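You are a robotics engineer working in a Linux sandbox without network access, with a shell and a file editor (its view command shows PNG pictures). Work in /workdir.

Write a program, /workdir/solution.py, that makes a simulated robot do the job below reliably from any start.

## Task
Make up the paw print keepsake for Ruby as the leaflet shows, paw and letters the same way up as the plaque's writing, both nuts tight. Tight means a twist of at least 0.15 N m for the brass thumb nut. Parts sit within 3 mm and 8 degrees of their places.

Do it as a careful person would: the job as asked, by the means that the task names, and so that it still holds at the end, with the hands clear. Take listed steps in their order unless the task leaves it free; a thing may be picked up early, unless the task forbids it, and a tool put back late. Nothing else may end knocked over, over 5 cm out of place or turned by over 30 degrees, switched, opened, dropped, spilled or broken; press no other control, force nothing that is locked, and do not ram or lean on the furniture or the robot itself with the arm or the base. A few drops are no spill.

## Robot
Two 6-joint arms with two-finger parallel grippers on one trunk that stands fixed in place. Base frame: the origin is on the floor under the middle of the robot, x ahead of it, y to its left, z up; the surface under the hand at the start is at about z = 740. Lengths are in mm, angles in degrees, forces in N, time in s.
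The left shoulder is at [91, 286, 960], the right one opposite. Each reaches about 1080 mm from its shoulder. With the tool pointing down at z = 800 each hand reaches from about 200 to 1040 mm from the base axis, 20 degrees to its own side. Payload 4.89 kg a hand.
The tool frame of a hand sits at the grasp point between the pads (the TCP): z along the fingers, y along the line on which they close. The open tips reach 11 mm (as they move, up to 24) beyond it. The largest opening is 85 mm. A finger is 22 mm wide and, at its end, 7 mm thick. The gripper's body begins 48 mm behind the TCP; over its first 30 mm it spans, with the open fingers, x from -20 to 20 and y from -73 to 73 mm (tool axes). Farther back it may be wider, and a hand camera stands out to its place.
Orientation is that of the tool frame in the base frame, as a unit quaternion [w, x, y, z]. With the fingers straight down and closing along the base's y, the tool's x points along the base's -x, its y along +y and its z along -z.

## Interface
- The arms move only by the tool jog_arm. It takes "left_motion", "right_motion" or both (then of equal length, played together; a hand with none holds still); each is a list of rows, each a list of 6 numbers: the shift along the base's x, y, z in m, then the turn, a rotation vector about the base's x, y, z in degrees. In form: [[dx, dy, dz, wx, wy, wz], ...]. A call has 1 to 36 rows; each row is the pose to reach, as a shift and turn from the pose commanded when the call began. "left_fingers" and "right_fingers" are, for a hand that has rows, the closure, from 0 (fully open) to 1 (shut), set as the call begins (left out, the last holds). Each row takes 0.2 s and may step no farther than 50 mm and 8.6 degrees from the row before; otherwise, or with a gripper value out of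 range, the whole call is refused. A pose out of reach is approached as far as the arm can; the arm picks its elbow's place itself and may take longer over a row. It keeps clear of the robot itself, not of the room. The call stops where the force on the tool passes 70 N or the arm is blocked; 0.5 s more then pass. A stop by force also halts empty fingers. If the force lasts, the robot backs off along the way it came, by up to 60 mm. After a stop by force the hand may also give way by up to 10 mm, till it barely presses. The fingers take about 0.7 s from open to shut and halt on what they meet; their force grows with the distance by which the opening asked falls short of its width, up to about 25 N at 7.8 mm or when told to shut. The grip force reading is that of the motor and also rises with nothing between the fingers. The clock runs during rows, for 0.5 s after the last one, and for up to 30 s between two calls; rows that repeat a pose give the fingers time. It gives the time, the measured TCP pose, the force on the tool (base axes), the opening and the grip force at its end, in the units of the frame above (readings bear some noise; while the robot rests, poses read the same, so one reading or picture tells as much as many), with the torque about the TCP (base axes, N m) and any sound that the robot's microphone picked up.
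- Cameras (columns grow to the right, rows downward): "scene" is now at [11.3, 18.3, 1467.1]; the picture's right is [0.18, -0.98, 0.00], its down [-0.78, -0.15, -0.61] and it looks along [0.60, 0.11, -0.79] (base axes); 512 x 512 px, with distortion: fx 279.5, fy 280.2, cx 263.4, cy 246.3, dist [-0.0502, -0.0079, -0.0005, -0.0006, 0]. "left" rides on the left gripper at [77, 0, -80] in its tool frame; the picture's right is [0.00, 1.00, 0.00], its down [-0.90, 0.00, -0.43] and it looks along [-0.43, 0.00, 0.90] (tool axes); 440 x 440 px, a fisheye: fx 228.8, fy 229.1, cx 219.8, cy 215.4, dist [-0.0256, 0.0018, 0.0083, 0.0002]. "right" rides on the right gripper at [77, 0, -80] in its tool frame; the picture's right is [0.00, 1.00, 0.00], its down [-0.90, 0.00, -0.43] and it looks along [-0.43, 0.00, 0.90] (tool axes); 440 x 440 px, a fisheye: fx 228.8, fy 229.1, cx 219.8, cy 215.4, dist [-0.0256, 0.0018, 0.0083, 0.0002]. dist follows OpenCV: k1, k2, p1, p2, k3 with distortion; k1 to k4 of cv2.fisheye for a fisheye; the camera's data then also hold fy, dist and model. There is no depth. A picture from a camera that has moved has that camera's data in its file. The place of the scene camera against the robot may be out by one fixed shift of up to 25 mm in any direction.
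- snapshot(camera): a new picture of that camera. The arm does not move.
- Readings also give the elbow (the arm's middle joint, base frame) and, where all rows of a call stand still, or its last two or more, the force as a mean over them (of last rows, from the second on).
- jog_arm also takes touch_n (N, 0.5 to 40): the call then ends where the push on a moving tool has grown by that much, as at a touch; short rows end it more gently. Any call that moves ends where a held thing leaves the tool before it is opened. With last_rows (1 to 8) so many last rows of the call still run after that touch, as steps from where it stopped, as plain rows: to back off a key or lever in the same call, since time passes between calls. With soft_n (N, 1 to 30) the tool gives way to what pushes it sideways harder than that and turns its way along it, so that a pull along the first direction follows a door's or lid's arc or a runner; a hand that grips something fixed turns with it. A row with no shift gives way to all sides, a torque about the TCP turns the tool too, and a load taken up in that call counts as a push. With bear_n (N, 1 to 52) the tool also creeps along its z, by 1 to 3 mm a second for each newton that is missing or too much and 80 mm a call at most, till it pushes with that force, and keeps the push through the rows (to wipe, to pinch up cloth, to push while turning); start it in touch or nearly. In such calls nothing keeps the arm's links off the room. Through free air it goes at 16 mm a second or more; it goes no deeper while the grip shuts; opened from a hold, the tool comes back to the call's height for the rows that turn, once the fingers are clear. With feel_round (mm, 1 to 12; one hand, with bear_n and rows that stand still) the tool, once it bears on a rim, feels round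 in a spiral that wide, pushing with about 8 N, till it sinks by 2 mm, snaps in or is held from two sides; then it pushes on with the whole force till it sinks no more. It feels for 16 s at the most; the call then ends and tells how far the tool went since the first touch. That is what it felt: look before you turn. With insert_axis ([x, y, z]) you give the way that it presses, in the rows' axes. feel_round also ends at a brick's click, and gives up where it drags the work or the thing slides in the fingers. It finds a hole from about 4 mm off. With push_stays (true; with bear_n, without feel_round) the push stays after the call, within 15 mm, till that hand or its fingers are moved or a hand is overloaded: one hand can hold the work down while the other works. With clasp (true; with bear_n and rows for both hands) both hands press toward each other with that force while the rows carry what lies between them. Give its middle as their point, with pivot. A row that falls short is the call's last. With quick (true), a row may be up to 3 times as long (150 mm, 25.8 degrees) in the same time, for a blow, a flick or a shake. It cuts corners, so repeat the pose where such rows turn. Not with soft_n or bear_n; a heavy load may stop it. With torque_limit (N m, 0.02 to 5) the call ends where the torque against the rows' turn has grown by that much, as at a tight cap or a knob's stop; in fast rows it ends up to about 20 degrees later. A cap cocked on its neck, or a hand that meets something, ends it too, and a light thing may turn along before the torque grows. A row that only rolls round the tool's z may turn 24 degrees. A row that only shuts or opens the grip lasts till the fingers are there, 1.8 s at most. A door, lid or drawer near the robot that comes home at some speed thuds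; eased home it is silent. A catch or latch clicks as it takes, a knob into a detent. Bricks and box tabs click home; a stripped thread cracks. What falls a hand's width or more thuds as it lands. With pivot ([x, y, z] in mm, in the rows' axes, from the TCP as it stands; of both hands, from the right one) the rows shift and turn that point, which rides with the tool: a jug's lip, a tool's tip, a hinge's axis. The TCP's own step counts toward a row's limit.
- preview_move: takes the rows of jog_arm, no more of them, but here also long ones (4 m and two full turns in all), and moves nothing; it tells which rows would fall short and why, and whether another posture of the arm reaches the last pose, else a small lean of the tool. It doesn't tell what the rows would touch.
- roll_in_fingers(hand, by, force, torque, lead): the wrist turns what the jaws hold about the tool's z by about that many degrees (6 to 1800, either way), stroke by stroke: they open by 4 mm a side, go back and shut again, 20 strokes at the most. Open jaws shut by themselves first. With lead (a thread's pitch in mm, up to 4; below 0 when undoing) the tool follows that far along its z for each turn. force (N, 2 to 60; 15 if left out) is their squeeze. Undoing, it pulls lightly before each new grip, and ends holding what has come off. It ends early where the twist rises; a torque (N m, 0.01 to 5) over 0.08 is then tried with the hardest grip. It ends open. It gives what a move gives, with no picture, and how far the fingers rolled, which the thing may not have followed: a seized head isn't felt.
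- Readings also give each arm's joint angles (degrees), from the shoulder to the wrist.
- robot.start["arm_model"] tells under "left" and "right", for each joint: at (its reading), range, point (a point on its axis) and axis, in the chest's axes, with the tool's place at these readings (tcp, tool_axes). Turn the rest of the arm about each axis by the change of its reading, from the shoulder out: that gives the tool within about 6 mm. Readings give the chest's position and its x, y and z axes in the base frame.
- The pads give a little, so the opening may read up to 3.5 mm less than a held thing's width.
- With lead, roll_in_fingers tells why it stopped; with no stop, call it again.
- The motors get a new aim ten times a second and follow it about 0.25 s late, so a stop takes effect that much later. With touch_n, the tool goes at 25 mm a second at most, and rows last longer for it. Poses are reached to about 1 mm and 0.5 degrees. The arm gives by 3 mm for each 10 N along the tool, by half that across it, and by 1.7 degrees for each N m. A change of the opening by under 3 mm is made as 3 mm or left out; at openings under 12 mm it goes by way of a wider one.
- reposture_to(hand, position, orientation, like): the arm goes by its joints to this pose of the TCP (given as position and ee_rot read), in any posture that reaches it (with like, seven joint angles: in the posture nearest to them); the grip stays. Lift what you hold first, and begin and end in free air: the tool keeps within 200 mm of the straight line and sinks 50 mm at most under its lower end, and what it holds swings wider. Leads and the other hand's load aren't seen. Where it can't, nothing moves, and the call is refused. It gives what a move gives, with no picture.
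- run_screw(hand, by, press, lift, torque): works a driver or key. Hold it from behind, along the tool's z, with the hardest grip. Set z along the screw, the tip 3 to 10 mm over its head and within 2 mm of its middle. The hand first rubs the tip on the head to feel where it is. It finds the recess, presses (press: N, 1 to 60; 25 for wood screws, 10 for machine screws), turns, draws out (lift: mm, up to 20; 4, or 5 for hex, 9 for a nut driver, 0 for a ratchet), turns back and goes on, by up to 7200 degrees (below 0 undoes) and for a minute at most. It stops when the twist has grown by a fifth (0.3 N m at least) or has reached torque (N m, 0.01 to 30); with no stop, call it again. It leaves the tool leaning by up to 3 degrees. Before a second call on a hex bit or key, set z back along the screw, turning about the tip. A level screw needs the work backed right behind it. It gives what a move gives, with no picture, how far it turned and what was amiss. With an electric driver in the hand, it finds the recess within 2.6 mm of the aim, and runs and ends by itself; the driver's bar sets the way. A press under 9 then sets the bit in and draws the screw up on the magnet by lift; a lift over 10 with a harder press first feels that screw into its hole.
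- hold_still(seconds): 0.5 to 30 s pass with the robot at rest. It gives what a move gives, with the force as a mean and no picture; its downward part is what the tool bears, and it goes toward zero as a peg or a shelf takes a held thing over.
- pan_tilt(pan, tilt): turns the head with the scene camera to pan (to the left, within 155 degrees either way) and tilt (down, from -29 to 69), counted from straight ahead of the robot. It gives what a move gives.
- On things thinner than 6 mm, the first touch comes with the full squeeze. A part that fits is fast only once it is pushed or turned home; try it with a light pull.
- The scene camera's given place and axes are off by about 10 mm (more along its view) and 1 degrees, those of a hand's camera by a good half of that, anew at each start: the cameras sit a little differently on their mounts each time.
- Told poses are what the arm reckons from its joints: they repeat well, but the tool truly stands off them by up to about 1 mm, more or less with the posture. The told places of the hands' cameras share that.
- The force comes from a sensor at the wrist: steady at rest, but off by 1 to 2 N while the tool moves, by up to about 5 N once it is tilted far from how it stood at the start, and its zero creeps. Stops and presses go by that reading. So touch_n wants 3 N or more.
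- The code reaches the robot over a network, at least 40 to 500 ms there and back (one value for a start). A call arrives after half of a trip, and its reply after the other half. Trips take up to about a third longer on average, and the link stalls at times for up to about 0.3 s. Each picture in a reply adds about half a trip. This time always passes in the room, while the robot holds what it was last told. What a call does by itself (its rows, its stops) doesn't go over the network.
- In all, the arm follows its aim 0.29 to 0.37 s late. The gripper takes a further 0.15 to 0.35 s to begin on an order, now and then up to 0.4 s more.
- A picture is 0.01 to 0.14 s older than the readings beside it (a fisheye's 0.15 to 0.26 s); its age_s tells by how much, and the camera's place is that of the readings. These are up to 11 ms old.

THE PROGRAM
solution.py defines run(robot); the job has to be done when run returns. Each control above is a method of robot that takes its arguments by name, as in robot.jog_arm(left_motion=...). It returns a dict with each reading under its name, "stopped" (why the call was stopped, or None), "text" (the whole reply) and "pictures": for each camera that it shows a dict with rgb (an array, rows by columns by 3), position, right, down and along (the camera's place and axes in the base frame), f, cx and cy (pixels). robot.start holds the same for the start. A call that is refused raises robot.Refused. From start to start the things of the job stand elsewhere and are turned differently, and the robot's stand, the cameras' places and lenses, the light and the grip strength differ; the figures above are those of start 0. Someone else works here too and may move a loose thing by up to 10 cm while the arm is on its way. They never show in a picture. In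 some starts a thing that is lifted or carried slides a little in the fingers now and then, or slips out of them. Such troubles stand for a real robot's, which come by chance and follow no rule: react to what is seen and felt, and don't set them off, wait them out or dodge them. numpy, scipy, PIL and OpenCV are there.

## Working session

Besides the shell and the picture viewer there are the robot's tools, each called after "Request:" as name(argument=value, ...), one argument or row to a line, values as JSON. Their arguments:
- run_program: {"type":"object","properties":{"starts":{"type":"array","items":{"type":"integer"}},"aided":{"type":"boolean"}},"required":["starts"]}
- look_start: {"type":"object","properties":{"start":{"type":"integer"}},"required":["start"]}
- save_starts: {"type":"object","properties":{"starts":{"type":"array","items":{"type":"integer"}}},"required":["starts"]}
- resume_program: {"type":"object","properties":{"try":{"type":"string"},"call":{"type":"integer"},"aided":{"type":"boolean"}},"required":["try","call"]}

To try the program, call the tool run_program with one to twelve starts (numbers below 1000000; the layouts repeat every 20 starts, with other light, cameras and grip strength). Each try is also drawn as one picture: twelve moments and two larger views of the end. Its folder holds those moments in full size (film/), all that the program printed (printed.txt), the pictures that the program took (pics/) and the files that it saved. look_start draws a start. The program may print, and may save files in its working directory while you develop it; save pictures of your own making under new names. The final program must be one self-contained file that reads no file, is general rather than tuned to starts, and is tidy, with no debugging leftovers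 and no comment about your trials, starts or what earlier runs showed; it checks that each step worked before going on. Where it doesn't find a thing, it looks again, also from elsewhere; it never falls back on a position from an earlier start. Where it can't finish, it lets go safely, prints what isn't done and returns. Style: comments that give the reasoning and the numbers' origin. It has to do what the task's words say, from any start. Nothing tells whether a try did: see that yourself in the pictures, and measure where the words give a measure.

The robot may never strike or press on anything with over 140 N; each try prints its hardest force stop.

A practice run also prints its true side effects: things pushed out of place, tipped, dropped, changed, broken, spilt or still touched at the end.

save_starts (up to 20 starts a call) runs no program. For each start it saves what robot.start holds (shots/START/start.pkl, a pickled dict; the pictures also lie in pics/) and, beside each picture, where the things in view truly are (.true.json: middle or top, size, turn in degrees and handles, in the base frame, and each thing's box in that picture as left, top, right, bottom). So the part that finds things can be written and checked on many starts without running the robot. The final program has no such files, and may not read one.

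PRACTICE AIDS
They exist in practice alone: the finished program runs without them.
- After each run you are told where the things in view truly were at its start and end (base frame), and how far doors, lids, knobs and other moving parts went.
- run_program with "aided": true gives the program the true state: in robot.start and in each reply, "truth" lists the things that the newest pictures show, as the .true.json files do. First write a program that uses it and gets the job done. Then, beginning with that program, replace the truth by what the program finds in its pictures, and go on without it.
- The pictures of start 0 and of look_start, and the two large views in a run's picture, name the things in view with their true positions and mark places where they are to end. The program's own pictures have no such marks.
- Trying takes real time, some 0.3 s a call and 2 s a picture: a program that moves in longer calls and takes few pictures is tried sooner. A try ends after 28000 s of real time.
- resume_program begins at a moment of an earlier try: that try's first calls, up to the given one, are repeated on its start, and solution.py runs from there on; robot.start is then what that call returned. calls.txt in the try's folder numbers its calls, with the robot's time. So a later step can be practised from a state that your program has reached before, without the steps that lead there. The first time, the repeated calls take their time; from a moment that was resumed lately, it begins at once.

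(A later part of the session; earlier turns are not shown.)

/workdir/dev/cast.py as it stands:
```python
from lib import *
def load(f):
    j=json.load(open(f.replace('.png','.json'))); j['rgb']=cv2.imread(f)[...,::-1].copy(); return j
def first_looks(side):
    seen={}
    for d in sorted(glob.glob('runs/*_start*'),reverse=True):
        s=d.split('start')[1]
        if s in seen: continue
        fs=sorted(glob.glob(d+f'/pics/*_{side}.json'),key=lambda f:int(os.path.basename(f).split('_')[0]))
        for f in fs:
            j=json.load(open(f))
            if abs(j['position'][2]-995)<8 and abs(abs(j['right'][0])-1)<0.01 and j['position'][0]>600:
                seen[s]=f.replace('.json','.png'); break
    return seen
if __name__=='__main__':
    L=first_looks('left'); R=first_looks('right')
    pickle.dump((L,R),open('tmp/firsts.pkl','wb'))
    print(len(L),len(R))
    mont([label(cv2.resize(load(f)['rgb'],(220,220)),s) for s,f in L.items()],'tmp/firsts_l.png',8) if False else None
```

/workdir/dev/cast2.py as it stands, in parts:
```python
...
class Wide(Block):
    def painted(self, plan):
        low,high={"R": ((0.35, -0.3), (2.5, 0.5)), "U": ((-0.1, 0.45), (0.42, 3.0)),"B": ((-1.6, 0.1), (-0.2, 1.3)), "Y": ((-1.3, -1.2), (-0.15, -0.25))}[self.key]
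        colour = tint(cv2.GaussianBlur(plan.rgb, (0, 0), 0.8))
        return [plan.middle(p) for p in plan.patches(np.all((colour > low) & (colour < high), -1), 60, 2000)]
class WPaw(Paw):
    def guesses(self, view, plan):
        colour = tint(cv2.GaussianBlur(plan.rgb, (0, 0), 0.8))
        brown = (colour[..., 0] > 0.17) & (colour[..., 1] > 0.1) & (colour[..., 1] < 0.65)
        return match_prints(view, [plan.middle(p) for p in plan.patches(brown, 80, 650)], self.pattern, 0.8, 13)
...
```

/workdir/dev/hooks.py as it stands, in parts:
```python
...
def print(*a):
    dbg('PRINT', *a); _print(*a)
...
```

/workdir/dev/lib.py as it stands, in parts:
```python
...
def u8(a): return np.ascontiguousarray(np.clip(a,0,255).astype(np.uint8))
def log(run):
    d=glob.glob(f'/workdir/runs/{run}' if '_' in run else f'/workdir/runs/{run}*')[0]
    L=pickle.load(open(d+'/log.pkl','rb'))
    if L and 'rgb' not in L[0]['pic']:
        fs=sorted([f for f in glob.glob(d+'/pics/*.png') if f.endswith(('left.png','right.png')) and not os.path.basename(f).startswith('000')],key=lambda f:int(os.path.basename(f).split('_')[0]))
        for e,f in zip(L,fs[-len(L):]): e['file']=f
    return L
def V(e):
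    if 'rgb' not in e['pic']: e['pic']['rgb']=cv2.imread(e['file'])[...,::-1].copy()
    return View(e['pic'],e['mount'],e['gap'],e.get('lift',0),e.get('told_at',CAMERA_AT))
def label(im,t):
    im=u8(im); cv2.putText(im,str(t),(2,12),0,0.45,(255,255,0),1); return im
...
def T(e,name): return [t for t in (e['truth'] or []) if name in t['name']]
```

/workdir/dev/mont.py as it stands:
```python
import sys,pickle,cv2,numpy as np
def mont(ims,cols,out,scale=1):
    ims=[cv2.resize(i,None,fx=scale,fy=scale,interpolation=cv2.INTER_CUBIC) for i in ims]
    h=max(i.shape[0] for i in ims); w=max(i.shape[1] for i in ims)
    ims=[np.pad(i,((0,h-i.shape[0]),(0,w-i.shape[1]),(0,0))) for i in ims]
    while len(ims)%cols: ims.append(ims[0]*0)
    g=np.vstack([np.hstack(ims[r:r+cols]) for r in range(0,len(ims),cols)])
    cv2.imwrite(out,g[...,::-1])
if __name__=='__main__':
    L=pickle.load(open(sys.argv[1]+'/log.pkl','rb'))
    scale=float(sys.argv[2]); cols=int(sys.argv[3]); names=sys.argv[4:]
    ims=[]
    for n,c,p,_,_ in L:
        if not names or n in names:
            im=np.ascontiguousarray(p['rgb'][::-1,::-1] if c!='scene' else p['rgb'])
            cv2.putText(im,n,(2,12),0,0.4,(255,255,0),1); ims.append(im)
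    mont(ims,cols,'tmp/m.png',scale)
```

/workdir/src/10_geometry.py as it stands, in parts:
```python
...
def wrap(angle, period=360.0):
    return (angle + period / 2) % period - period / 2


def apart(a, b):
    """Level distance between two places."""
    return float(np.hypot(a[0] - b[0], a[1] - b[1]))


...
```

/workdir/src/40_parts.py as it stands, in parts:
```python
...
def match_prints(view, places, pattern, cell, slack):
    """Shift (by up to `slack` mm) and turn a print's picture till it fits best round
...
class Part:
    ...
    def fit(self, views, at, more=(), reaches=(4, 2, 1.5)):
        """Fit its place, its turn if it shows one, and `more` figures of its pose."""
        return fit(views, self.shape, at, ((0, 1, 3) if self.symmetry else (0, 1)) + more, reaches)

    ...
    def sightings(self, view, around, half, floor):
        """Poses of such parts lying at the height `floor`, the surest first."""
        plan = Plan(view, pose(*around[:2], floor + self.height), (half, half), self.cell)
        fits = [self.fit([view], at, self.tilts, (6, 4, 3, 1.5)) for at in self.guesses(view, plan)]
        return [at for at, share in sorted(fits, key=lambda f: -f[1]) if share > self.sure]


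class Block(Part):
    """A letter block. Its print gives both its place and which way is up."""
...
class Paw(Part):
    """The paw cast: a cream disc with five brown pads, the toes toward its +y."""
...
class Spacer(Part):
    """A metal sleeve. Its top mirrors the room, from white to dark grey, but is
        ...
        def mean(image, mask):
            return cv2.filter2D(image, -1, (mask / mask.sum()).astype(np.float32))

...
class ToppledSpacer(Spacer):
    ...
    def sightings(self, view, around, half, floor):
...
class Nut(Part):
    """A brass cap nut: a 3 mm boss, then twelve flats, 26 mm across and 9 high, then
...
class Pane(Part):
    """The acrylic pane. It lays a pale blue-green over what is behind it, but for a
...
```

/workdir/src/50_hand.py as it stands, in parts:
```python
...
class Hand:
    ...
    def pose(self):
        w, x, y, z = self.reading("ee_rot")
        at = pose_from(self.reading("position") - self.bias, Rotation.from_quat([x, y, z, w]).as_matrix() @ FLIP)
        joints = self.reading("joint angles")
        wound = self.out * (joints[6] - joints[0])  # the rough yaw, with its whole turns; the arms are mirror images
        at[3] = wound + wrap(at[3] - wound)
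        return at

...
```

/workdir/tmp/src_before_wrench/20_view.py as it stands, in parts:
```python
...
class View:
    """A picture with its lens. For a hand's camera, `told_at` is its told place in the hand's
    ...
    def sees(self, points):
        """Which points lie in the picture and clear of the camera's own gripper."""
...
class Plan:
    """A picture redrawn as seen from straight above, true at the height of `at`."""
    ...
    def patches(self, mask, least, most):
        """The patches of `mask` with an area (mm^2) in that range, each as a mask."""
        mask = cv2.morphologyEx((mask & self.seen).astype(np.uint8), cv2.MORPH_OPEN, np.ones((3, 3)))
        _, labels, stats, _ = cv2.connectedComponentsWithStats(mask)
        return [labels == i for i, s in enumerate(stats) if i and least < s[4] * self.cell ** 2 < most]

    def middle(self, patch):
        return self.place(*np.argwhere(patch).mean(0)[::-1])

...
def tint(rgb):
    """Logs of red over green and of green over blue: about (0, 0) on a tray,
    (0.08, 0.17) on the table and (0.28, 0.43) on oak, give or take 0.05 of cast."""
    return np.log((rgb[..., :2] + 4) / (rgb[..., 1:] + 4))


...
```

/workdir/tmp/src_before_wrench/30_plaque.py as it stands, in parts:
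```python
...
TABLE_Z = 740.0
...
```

```bash
cd /workdir; cat > dev/cast5.py <<'E'
from cast import *
from multiprocessing import Pool
out=pickle.load(open('tmp/tints.pkl','rb'))
def view(side,s,bal=True,extra=(0,0),sat=1.0):
    f,t=out[side,s]; p=load(f); rgb=p['rgb'].astype(np.float32)
    cast=(t-(0.09,0.17))*bal-np.array(extra)
    rgb=rgb*np.exp([-cast[0],0,cast[1]])
    if sat!=1:
        ref=np.exp([0.09,0,-0.17]); n=rgb/ref; g=n.mean(-1,keepdims=True); rgb=np.maximum((g+(n-g)*sat)*ref,0)
    p['rgb']=rgb; return View(p,None,85)
CASES=[('raw',dict(bal=False)),('bal',{}),('r+',dict(extra=(.05,0))),('r-',dict(extra=(-.05,0))),('g+',dict(extra=(0,.05))),('g-',dict(extra=(0,-.05))),('s.85',dict(sat=.85)),('s.7',dict(sat=.7)),('s1.2',dict(sat=1.2))]
def one(key):
    side,s=key; res={}
    for name,kw in CASES:
        v=view(side,s,**kw)
        parts=[Paw()]+[Block(c) for c in 'RUBY'] if side=='left' else [Nut(),Spacer(),Pane()]
        for part in parts:
            g=part.sightings(v,v.eye,220,TABLE_Z+part.floors[0])
            uniq=[]
            for a in g:
                if all(apart(a,b)>10 for b in uniq): uniq.append(a)
            res[name,part.key]=len(uniq)
    return key,res
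if __name__=='__main__':
    cv2.setNumThreads(1)
    keys=[k for k in out if k[0] in sys.argv[1:]]
    R=dict(Pool(2).map(one,keys)); pickle.dump(R,open('tmp/cast5.pkl','wb'))
    for pk,n in dict(paw=1,R=1,U=1,B=1,Y=1,nut=2,spacer=2,pane=1).items():
        for name,_ in CASES:
            bad=[f"{k[1]}:{r[name,pk]}" for k,r in R.items() if (name,pk) in r and r[name,pk]!=n]
            if any((name,pk) in r for r in R.values()): print(pk,name,len(bad),' '.join(bad[:12]))
E
time OMP_NUM_THREADS=1 python3 dev/cast5.py left
```

```text
paw raw 4 7295:0 349:0 5006:0 311:0
paw bal 2 311:0 210:0
paw r+ 1 311:0
paw r- 2 311:0 210:0
paw g+ 2 349:0 311:0
paw g- 1 311:0
paw s.85 2 349:0 311:0
paw s.7 31 7339:0 7295:0 7274:0 7184:0 7100:0 407:0 402:0 401:0 353:0 349:0 5006:0 5004:0
paw s1.2 1 311:0
R raw 3 407:0 318:0 218:0
R bal 3 407:0 318:0 218:0
R r+ 3 407:0 318:0 218:0
R r- 3 407:0 318:0 218:0
R g+ 3 407:0 318:0 218:0
R g- 2 318:0 218:0
R s.85 3 407:0 318:0 218:0
R s.7 23 7295:0 7274:0 7142:0 7121:0 7100:0 407:0 345:0 5006:0 5004:0 360:0 354:0 340:0
R s1.2 2 318:0 218:0
U raw 2 318:0 145:0
U bal 1 318:0
U r+ 1 318:0
U r- 1 318:0
U g+ 0 
U g- 3 318:0 308:0 145:0
U s.85 9 407:0 354:0 347:0 318:0 308:0 243:0 231:0 145:0 107:0
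U s.7 71 7339:0 7317:0 7295:0 7274:0 7252:0 7206:0 7184:0 7163:0 7142:0 7121:0 7100:0 411:0
U s1.2 0 
B raw 0 
B bal 0 
B r+ 0 
B r- 0 
B g+ 0 
B g- 0 
B s.85 0 
B s.7 33 7295:0 7274:0 7184:0 407:0 353:0 349:0 348:0 345:0 5004:0 360:0 357:0 355:0
B s1.2 1 318:0
Y raw 1 219:0
Y bal 0 
Y r+ 4 333:0 318:0 313:0 311:0
Y r- 0 
Y g+ 1 318:0
Y g- 0 
Y s.85 6 333:0 318:0 313:0 311:0 243:0 107:0
Y s.7 74 7339:0 7317:0 7295:0 7274:0 7252:0 7230:0 7206:0 7184:0 7163:0 7142:0 7121:0 7100:0
Y s1.2 0 
real	2m37.977s
user	4m42.430s
sys	0m12.156s
```

```bash
cd /workdir; cat > dev/cast6.py <<'E'
from cast5 import *
ims=[]
for s,part in (('311',Paw()),('210',Paw()),('349',Paw()),('5006',Paw()),('407',Block('R')),('318',Block('R')),('218',Block('R')),('318',Block('U'))):
    v=view('left',s); plan=Plan(v,pose(*v.eye[:2],744+part.height),(220,220),1.0)
    g=part.guesses(v,plan)
    print(s,part.key,[(a[:4].round(),round(part.fit([v],a,part.tilts,(6,4,3,1.5))[1],2)) for a in g], [p.round() for p in part.painted(plan)] if part.key!='paw' else '')
    ims.append(label(v.rgb[:300,40:400],s+part.key))
mont(ims,4,'tmp/m.png',1)
E
python3 dev/cast6.py
```

```text
311 paw [(array([947., 514., 761., -90.]), np.float64(0.56))] 
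210 paw [(array([906., 519., 761., -90.]), np.float64(0.6))] 
349 paw [(array([901., 418., 761., -90.]), np.float64(0.6))] 
5006 paw [(array([955., 414., 761., -90.]), np.float64(0.62))] 
407 R [(array([844., 391., 764., -84.]), np.float64(0.58))] [array([852., 400., 764.])]
318 R [(array([848., 264., 764., -78.]), np.float64(0.53))] [array([855., 273., 764.])]
218 R [(array([845., 264., 764., -84.]), np.float64(0.45))] [array([852., 274., 764.])]
318 U [] []
```

View /workdir/tmp/m.png

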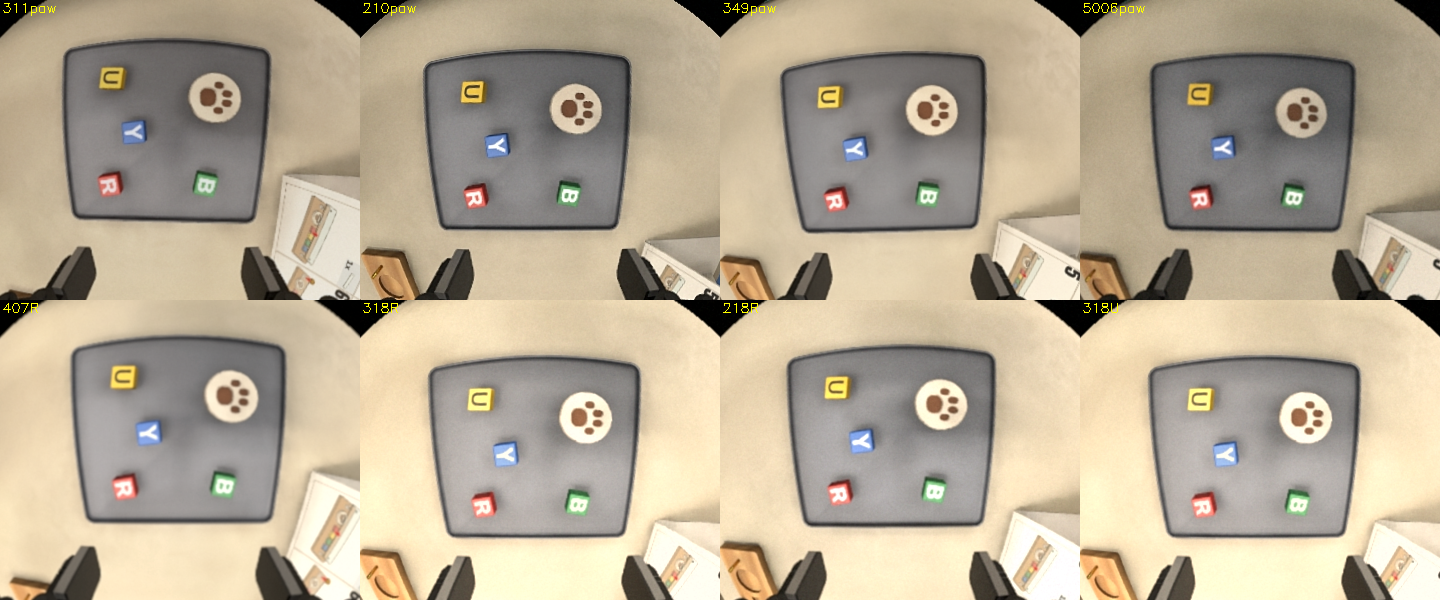

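```bash
cd /workdir; cat > dev/cast7.py <<'E'
from cast import *
from multiprocessing import Pool
tints=pickle.load(open('tmp/tints.pkl','rb'))
NAMES=dict(paw='paw cast',R='red letter',U='yellow letter',B='green letter',Y='blue letter')
if len(sys.argv)>1: exec(open(sys.argv[1]).read())
def one(d):
    s=d.split('start')[1]; res=[]
    try: L=log(os.path.basename(d))
    except Exception as e: return res
    if ('left',s) not in tints: return res
    cast=tints['left',s][1]-(0.09,0.17); n=0
    for i,e in enumerate(L):
        if not isinstance(e,dict) or e.get('name')!='find' or e.get('side')!='left' or not e.get('truth'): continue
        n+=1
        if n not in (1,2,4) and len([x for x in L if x.get('name')=='find' and x.get('side')=='left'])<=5: continue
        v=V(e); v.rgb=(v.rgb*np.exp([-cast[0],0,cast[1]])).astype(np.float32)
        for part in [Paw()]+[Block(c) for c in 'RUBY']:
            t=T(e,NAMES[part.key]); plan=Plan(v,pose(*v.eye[:2],744+part.height),(220,220),1.0)
            if not t: continue
            c=np.array(t[0]['centre']); upright=t[0].get('tilt',0)<5 and t[0]['foot_top_z'][0]<746
            inview=upright and np.all(np.abs(c[:2]-v.eye[:2])<190) and v.sees(c+np.array([[x,y,8] for x in (-25,25) for y in (-25,25)])).all()
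            best=0
            for a in part.guesses(v,plan):
                at,share=part.fit([v],a,part.tilts,(6,4,3,1.5))
                good=apart(at,c)<12 and abs(wrap(at[3]-t[0]['yaw']))<12 and t[0].get('tilt',0)<40
                if good: best=max(best,share)
                else: res.append((d,i,part.key,'false',share,round(apart(at,c)),round(wrap(at[3]-t[0]['yaw'])),t[0].get('tilt',0)))
            if inview: res.append((d,i,part.key,'true',best))
    return res
if __name__=='__main__':
    cv2.setNumThreads(1)
    ds=[os.path.dirname(f) for f in sorted(glob.glob('runs/0[2-4]*/log.pkl'))]
    R=sum(Pool(2).map(one,ds,1),[]); pickle.dump(R,open('tmp/cast7.pkl','wb'))
    for k in NAMES:
        t=[r for r in R if r[2]==k and r[3]=='true']; print(k,len(t),np.percentile([r[4] for r in t],[0,2,5,25,50]),[(r[0][5:],r[1],round(r[4],2)) for r in t if r[4]<0.6])
    for r in R:
        if r[3]=='false' and r[4]>0.3: print(r)
E
time OMP_NUM_THREADS=1 python3 dev/cast7.py
```

```text
paw 95 [0.   0.   0.   0.92 0.97] [('049_start345', 12, 0), ('049_start348', 12, 0), ('049_start349', 12, 0), ('049_start353', 12, 0), ('049_start401', 12, 0), ('049_start401', 15, 0), ('049_start402', 12, 0), ('049_start407', 12, 0), ('049_start411', 12, 0)]
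R 281 [0.   0.   0.   0.88 0.97] [('030_start218', 21, np.float64(0.34)), ('030_start218', 43, np.float64(0.53)), ('034_start228', 29, 0), ('036_start231', 58, 0), ('036_start240', 35, 0), ('036_start240', 48, 0), ('036_start240', 61, 0), ('036_start240', 74, 0), ('037_start318', 21, np.float64(0.45)), ('038_start325', 33, 0), ('038_start333', 29, 0), ('049_start345', 12, 0), ('049_start345', 19, 0), ('049_start348', 12, 0), ('049_start348', 19, 0), ('049_start349', 12, 0), ('049_start349', 19, 0), ('049_start353', 12, 0), ('049_start353', 19, 0), ('049_start401', 12, 0), ('049_start401', 15, 0), ('049_start401', 22, 0), ('049_start402', 12, 0), ('049_start402', 19, 0), ('049_start407', 12, 0), ('049_start407', 19, 0), ('049_start411', 12, 0), ('049_start411', 19, 0)]
U 300 [0. 0. 0. 1. 1.] [('020_start107', 17, 0), ('036_start231', 18, 0), ('036_start231', 19, 0), ('036_start231', 32, 0), ('036_start231', 52, 0), ('036_start239', 41, 0), ('036_start240', 18, 0), ('036_start243', 18, 0), ('036_start243', 19, 0), ('036_start243', 40, 0), ('037_start318', 14, 0), ('037_start318', 21, 0), ('037_start318', 29, 0), ('039_start347', 17, 0), ('049_start345', 12, 0), ('049_start345', 19, 0), ('049_start348', 12, 0), ('049_start348', 19, 0), ('049_start349', 12, 0), ('049_start349', 19, 0), ('049_start349', 26, 0), ('049_start349', 29, 0), ('049_start353', 12, 0), ('049_start353', 19, 0), ('049_start401', 12, 0), ('049_start401', 15, 0), ('049_start401', 22, 0), ('049_start401', 29, 0), ('049_start402', 12, 0), ('049_start402', 19, 0), ('049_start407', 12, 0), ('049_start407', 19, 0), ('049_start411', 12, 0), ('049_start411', 19, 0)]
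B 390 [0.   0.   0.   0.92 0.98] [('030_start218', 14, np.float64(0.53)), ('030_start218', 21, np.float64(0.5)), ('036_start231', 85, 0), ('036_start231', 95, 0), ('036_start239', 72, 0), ('036_start239', 81, 0), ('036_start243', 73, 0), ('036_start243', 80, 0), ('037_start318', 29, np.float64(0.35)), ('037_start318', 42, 0), ('038_start325', 81, 0), ('039_start353', 39, 0), ('049_start345', 12, 0), ('049_start345', 19, 0), ('049_start345', 33, 0), ('049_start348', 12, 0), ('049_start348', 19, 0), ('049_start348', 33, 0), ('049_start349', 12, 0), ('049_start349', 19, 0), ('049_start349', 26, 0), ('049_start349', 29, 0), ('049_start349', 36, 0), ('049_start353', 12, 0), ('049_start353', 19, 0), ('049_start353', 33, 0), ('049_start401', 12, 0), ('049_start401', 15, 0), ('049_start401', 22, 0), ('049_start401', 29, 0), ('049_start401', 36, 0), ('049_start402', 12, 0), ('049_start402', 19, 0), ('049_start402', 33, 0), ('049_start407', 12, 0), ('049_start407', 19, 0), ('049_start407', 33, 0), ('049_start411', 12, 0), ('049_start411', 19, 0), ('049_start411', 33, 0)]
Y 436 [0.   0.   0.   0.91 0.98] [('030_start218', 14, np.float64(0.57)), ('030_start218', 21, np.float64(0.54)), ('036_start231', 18, 0), ('036_start231', 19, 0), ('036_start231', 23, 0), ('036_start231', 24, 0), ('036_start231', 25, 0), ('036_start231', 28, 0), ('036_start231', 32, 0), ('036_start231', 34, 0), ('036_start231', 37, 0), ('036_start231', 41, 0), ('036_start239', 18, 0), ('036_start239', 19, 0), ('036_start239', 24, 0), ('036_start239', 27, 0), ('036_start240', 18, 0), ('036_start240', 19, 0), ('036_start240', 23, 0), ('036_start243', 18, 0), ('036_start243', 19, 0), ('036_start243', 23, 0), ('036_start243', 24, 0), ('036_start243', 25, 0), ('036_start243', 26, 0), ('037_start318', 29, 0), ('049_start345',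 12, 0), ('049_start345', 19, 0), ('049_start345', 33, 0), ('049_start348', 12, 0), ('049_start348', 19, 0), ('049_start348', 33, 0), ('049_start349', 12, 0), ('049_start349', 19, 0), ('049_start349', 26, 0), ('049_start349', 29, 0), ('049_start349', 36, 0), ('049_start349', 43, 0), ('049_start353', 12, 0), ('049_start353', 19, 0), ('049_start353', 33, 0), ('049_start401', 12, 0), ('049_start401', 15, 0), ('049_start401', 22, 0), ('049_start401', 29, 0), ('049_start401', 36, 0), ('049_start401', 43, 0), ('049_start402', 12, 0), ('049_start402', 19, 0), ('049_start402', 33, 0), ('049_start407', 12, 0), ('049_start407', 19, 0), ('049_start407', 33, 0), ('049_start411', 12, 0), ('049_start411', 19, 0), ('049_start411', 33, 0)]
('runs/034_start211', 32, 'R', 'false', np.float64(0.8913043478260869), 14, -2, 0)
('runs/036_start231', 25, 'B', 'false', np.float64(0.8787878787878788), 4, 179, 0)
('runs/036_start231', 33, 'Y', 'false', np.float64(0.7692307692307693), 3, 127, 0)
('runs/036_start231', 92, 'R', 'false', np.float64(0.6818181818181818), 10, 20, 0)
('runs/036_start231', 92, 'B', 'false', np.float64(0.9076923076923077), 5, -178, 0)
('runs/036_start239', 74, 'B', 'false', np.float64(0.9393939393939394), 5, -175, 0)
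('runs/036_start243', 77, 'B', 'false', np.float64(0.7727272727272727), 4, 12, 0)
('runs/038_start333', 61, 'R', 'false', np.float64(0.5625), 8, 15, 0)
('runs/049_start349', 19, 'Y', 'false', np.float64(0.5), 194, 7, 0)
('runs/049_start401', 15, 'Y', 'false', np.float64(0.9565217391304348), 39, 0, 0)
('runs/049_start401', 15, 'Y', 'false', np.float64(0.9565217391304348), 39, 0, 0)
('runs/049_start401', 22, 'paw', 'false', np.float64(0.7428571428571429), 411, -91, 0)
('runs/049_start401', 22, 'R', 'false', np.float64(1.0), 88, -98, 0)
('runs/049_start401', 22, 'U', 'false', np.float64(1.0), 90, -85, 0)
('runs/049_start401', 22, 'B', 'false', np.float64(1.0), 101, -79, 0)
('runs/049_start401', 22, 'Y', 'false', np.float64(1.0), 47, -95, 0)
('runs/049_start407', 12, 'Y', 'false', np.float64(0.8478260869565217), 206, -5, 0)
real	1m54.948s
user	3m30.198s
sys	0m15.297s
```

```bash
cd /workdir; python3 - <<'E'
s=open('dev/lib.py').read()
a=s.index("        for e,f in zip(L,fs[-len(L):])"); b=s.index("    return L")
s=s[:a]+'''        J=[json.load(open(f[:-3]+'json')) for f in fs]; k=len(fs)-1
        for e in L[::-1]:
            m=[i for i in range(k,-1,-1) if np.abs(np.subtract(J[i]['position'],e['pic']['position'])).max()<0.06]
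            if m: e['file']=fs[m[0]]; k=m[0]-1
'''+s[b:]
open('dev/lib.py','w').write(s)
E
sed -i "s/or not e.get('truth'): continue/or not e.get('truth') or not ('file' in e or 'rgb' in e['pic']): continue/" dev/cast7.py
cat > tmp/wide.py <<'E'
Block.PAINT = {"R": ((0.58, -0.3), (2.5, 0.5)), "U": ((-0.03, 0.6), (0.42, 3.0)),
             "B": ((-1.6, 0.2), (-0.22, 1.3)), "Y": ((-1.3, -1.2), (-0.1, -0.2))}
def _g(self, view, plan):
    colour = tint(cv2.GaussianBlur(plan.rgb, (0, 0), 0.8))
    brown = (colour[..., 0] > 0.25) & (colour[..., 1] > 0.1) & (colour[..., 1] < 0.65)
    return match_prints(view, [plan.middle(p) for p in plan.patches(brown, 80, 500)], self.pattern, 0.8, 13)
Paw.guesses=_g
E
time OMP_NUM_THREADS=1 python3 dev/cast7.py tmp/wide.py | sed 's/np.float64//g'
```

```text
paw 95 [0.77 0.84 0.85 0.94 0.97] []
R 281 [0.   0.53 0.77 0.91 0.97] [('030_start218', 21, (0.28)), ('030_start218', 43, (0.53)), ('030_start218', 54, (0.59)), ('034_start228', 29, 0), ('037_start318', 21, (0.45)), ('038_start325', 33, 0), ('038_start333', 29, 0), ('049_start407', 12, (0.53))]
U 300 [0. 1. 1. 1. 1.] [('036_start243', 40, 0), ('039_start347', 17, 0)]
B 390 [0.35 0.69 0.8  0.94 1.  ] [('030_start218', 14, (0.53)), ('030_start218', 21, (0.5)), ('037_start318', 29, (0.35))]
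Y 436 [0.   0.   0.   0.93 0.98] [('030_start218', 14, (0.57)), ('030_start218', 21, (0.54)), ('036_start231', 18, 0), ('036_start231', 19, 0), ('036_start231', 23, 0), ('036_start231', 24, 0), ('036_start231', 25, 0), ('036_start231', 28, 0), ('036_start231', 32, 0), ('036_start231', 34, 0), ('036_start231', 37, 0), ('036_start231', 41, 0), ('036_start239', 18, 0), ('036_start239', 19, 0), ('036_start239', 24, 0), ('036_start239', 27, 0), ('036_start240', 18, 0), ('036_start240', 19, 0), ('036_start240', 23, 0), ('036_start243', 18, 0), ('036_start243', 19, 0), ('036_start243', 23, 0), ('036_start243', 24, 0), ('036_start243', 25, 0), ('036_start243', 26, 0)]
('runs/034_start211', 32, 'R', 'false', (0.9148936170212766), 14, -2, 0)
('runs/036_start231', 33, 'Y', 'false', (0.7692307692307693), 3, 127, 0)
('runs/036_start231', 92, 'R', 'false', (0.8095238095238095), 10, 20, 0)
('runs/036_start231', 92, 'B', 'false', (0.90625), 5, -178, 0)
('runs/036_start243', 77, 'B', 'false', (0.7727272727272727), 4, 12, 0)
('runs/038_start333', 61, 'R', 'false', (0.5625), 8, 15, 0)
real	1m46.946s
user	3m13.736s
sys	0m12.967s
```

```bash
cd /workdir; cat > dev/cast8.py <<'E'
from cast import *
exec(open('tmp/wide.py').read())
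NAMES=dict(paw='paw cast',R='red letter',U='yellow letter',B='green letter',Y='blue letter')
ims=[]
for run,i,k in (('034_start228',29,'R'),('038_start325',33,'R'),('038_start333',29,'R'),('036_start243',40,'U'),('039_start347',17,'U'),('036_start231',18,'Y'),('036_start240',18,'Y'),('036_start239',18,'Y'),('030_start218',21,'R'),('037_start318',29,'B'),('037_start318',21,'R'),('049_start407',12,'R')):
    e=log(run)[i]; v=V(e); t=T(e,NAMES[k])[0]; c=np.array(t['centre'],float)
    p=Plan(v,pose(*c[:2],763.5),(30,30),0.25); ims.append(label(p.rgb[::-1],f'{run[4:]} {i} {k}'))
    print(run,i,k,t['centre'],t['size'],t['yaw'],t.get('tilt'))
mont(ims,6,'tmp/m.png',1)
E
python3 dev/cast8.py
```

```text
034_start228 29 R [739.0, 259.0, 749.0] [24.0, 24.0, 19.0] -90.0 0
038_start325 33 R [589.0, 384.0, 749.0] [24.0, 24.0, 19.0] -154.0 0
038_start333 29 R [558.0, 261.0, 749.0] [24.0, 24.0, 19.0] -180.0 0
036_start243 40 U [845.0, 492.0, 753.0] [24.0, 24.0, 19.0] -96.0 0
039_start347 17 U [849.0, 505.0, 753.0] [24.0, 24.0, 19.0] -96.0 0
036_start231 18 Y [873.0, 478.0, 753.0] [24.0, 24.0, 19.0] -87.0 0
036_start240 18 Y [820.0, 480.0, 753.0] [24.0, 24.0, 19.0] -85.0 0
036_start239 18 Y [821.0, 381.0, 754.0] [24.0, 24.0, 19.0] -85.0 3
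030_start218 21 R [841.0, 261.0, 753.0] [24.0, 24.0, 19.0] -82.0 0
037_start318 29 B [951.0, 264.0, 753.0] [24.0, 24.0, 19.0] -100.0 0
037_start318 21 R [841.0, 261.0, 753.0] [24.0, 24.0, 19.0] -82.0 0
049_start407 12 R [845.0, 383.0, 753.0] [24.0, 24.0, 19.0] -82.0 0
```

View /workdir/tmp/m.png

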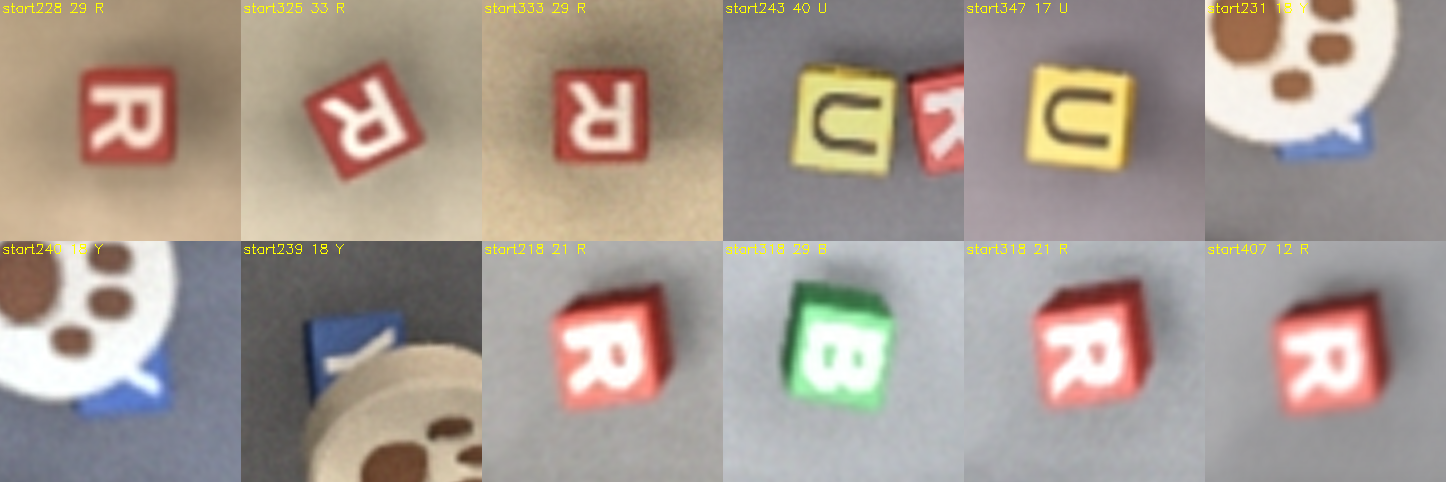

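```bash
cd /workdir; cat > dev/cast9.py <<'E'
from cast import *
exec(open('tmp/wide.py').read())
tints=pickle.load(open('tmp/tints.pkl','rb'))
NAMES=dict(paw='paw cast',R='red letter',U='yellow letter',B='green letter',Y='blue letter')
ims=[]
for run,i,k in (('034_start228',29,'R'),('038_start325',33,'R'),('038_start333',29,'R'),('036_start243',40,'U'),('039_start347',17,'U')):
    e=log(run)[i]; v=V(e); t=T(e,NAMES[k])[0]; c=np.array(t['centre'],float); part=Block(k)
    cast=tints['left',run.split('start')[1]][1]-(0.09,0.17); v.rgb=(v.rgb*np.exp([-cast[0],0,cast[1]])).astype(np.float32)
    plan=Plan(v,pose(*v.eye[:2],744+part.height),(220,220),1.0)
    colour=tint(cv2.GaussianBlur(plan.rgb,(0,0),0.8))
    m=np.hypot(plan.x+v.eye[0]-c[0],plan.y+v.eye[1]-c[1])<11
    print(run,k,c,v.eye,cast,[p.round() for p in part.painted(plan)],np.percentile(colour[m],[10,50,75,90],axis=0).T.tolist().__repr__()[:0],np.percentile(colour[m],[10,50,75,90],axis=0).T, part.guesses(v,plan))
    low,high=part.PAINT[k]; mask=np.all((colour>low)&(colour<high),-1)
    im=u8(plan.rgb); im[mask]=(255,0,255); ims.append(im)
mont(ims,3,'tmp/m.png',1)
E
python3 dev/cast9.py
```

```text
034_start228 R [739. 259. 749.] [ 761.8   282.21 1000.84] [0.03 0.02] []  [[0.11 0.3  0.5  0.66]
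 [0.07 0.08 0.11 0.13]] []
038_start325 R [589. 384. 749.] [598.18 390.17 998.67] [-0.02 -0.02] [array([426., 197., 764.]), array([423., 211., 764.]), array([440., 227., 764.]), array([386., 302., 764.]), array([402., 342., 764.]), array([426., 371., 764.]), array([470., 380., 764.]), array([462., 398., 764.])]  [[0.11 0.32 0.58 0.74]
 [0.08 0.09 0.1  0.12]] []
038_start333 R [558. 261. 749.] [568.28 275.46 992.66] [0.01 0.03] [array([397.,  95., 764.]), array([351., 113., 764.]), array([412., 123., 764.]), array([429., 127., 764.]), array([372., 132., 764.]), array([440., 142., 764.]), array([404., 139., 764.]), array([426., 149., 764.]), array([355., 211., 764.]), array([366., 225., 764.]), array([360., 234., 764.]), array([435., 357., 764.])]  [[0.11 0.31 0.55 0.72]
 [0.05 0.07 0.11 0.14]] []
036_start243 U [845. 492. 753.] [847.61 531.5  997.1 ] [-0.03 -0.05] []  [[0.04 0.06 0.09 0.11]
 [0.38 0.44 0.48 0.51]] []
039_start347 U [849. 505. 753.] [884.8  502.19 993.33] [ 0.03 -0.05] []  [[0.04 0.07 0.09 0.12]
 [0.46 0.51 0.56 0.59]] []
```

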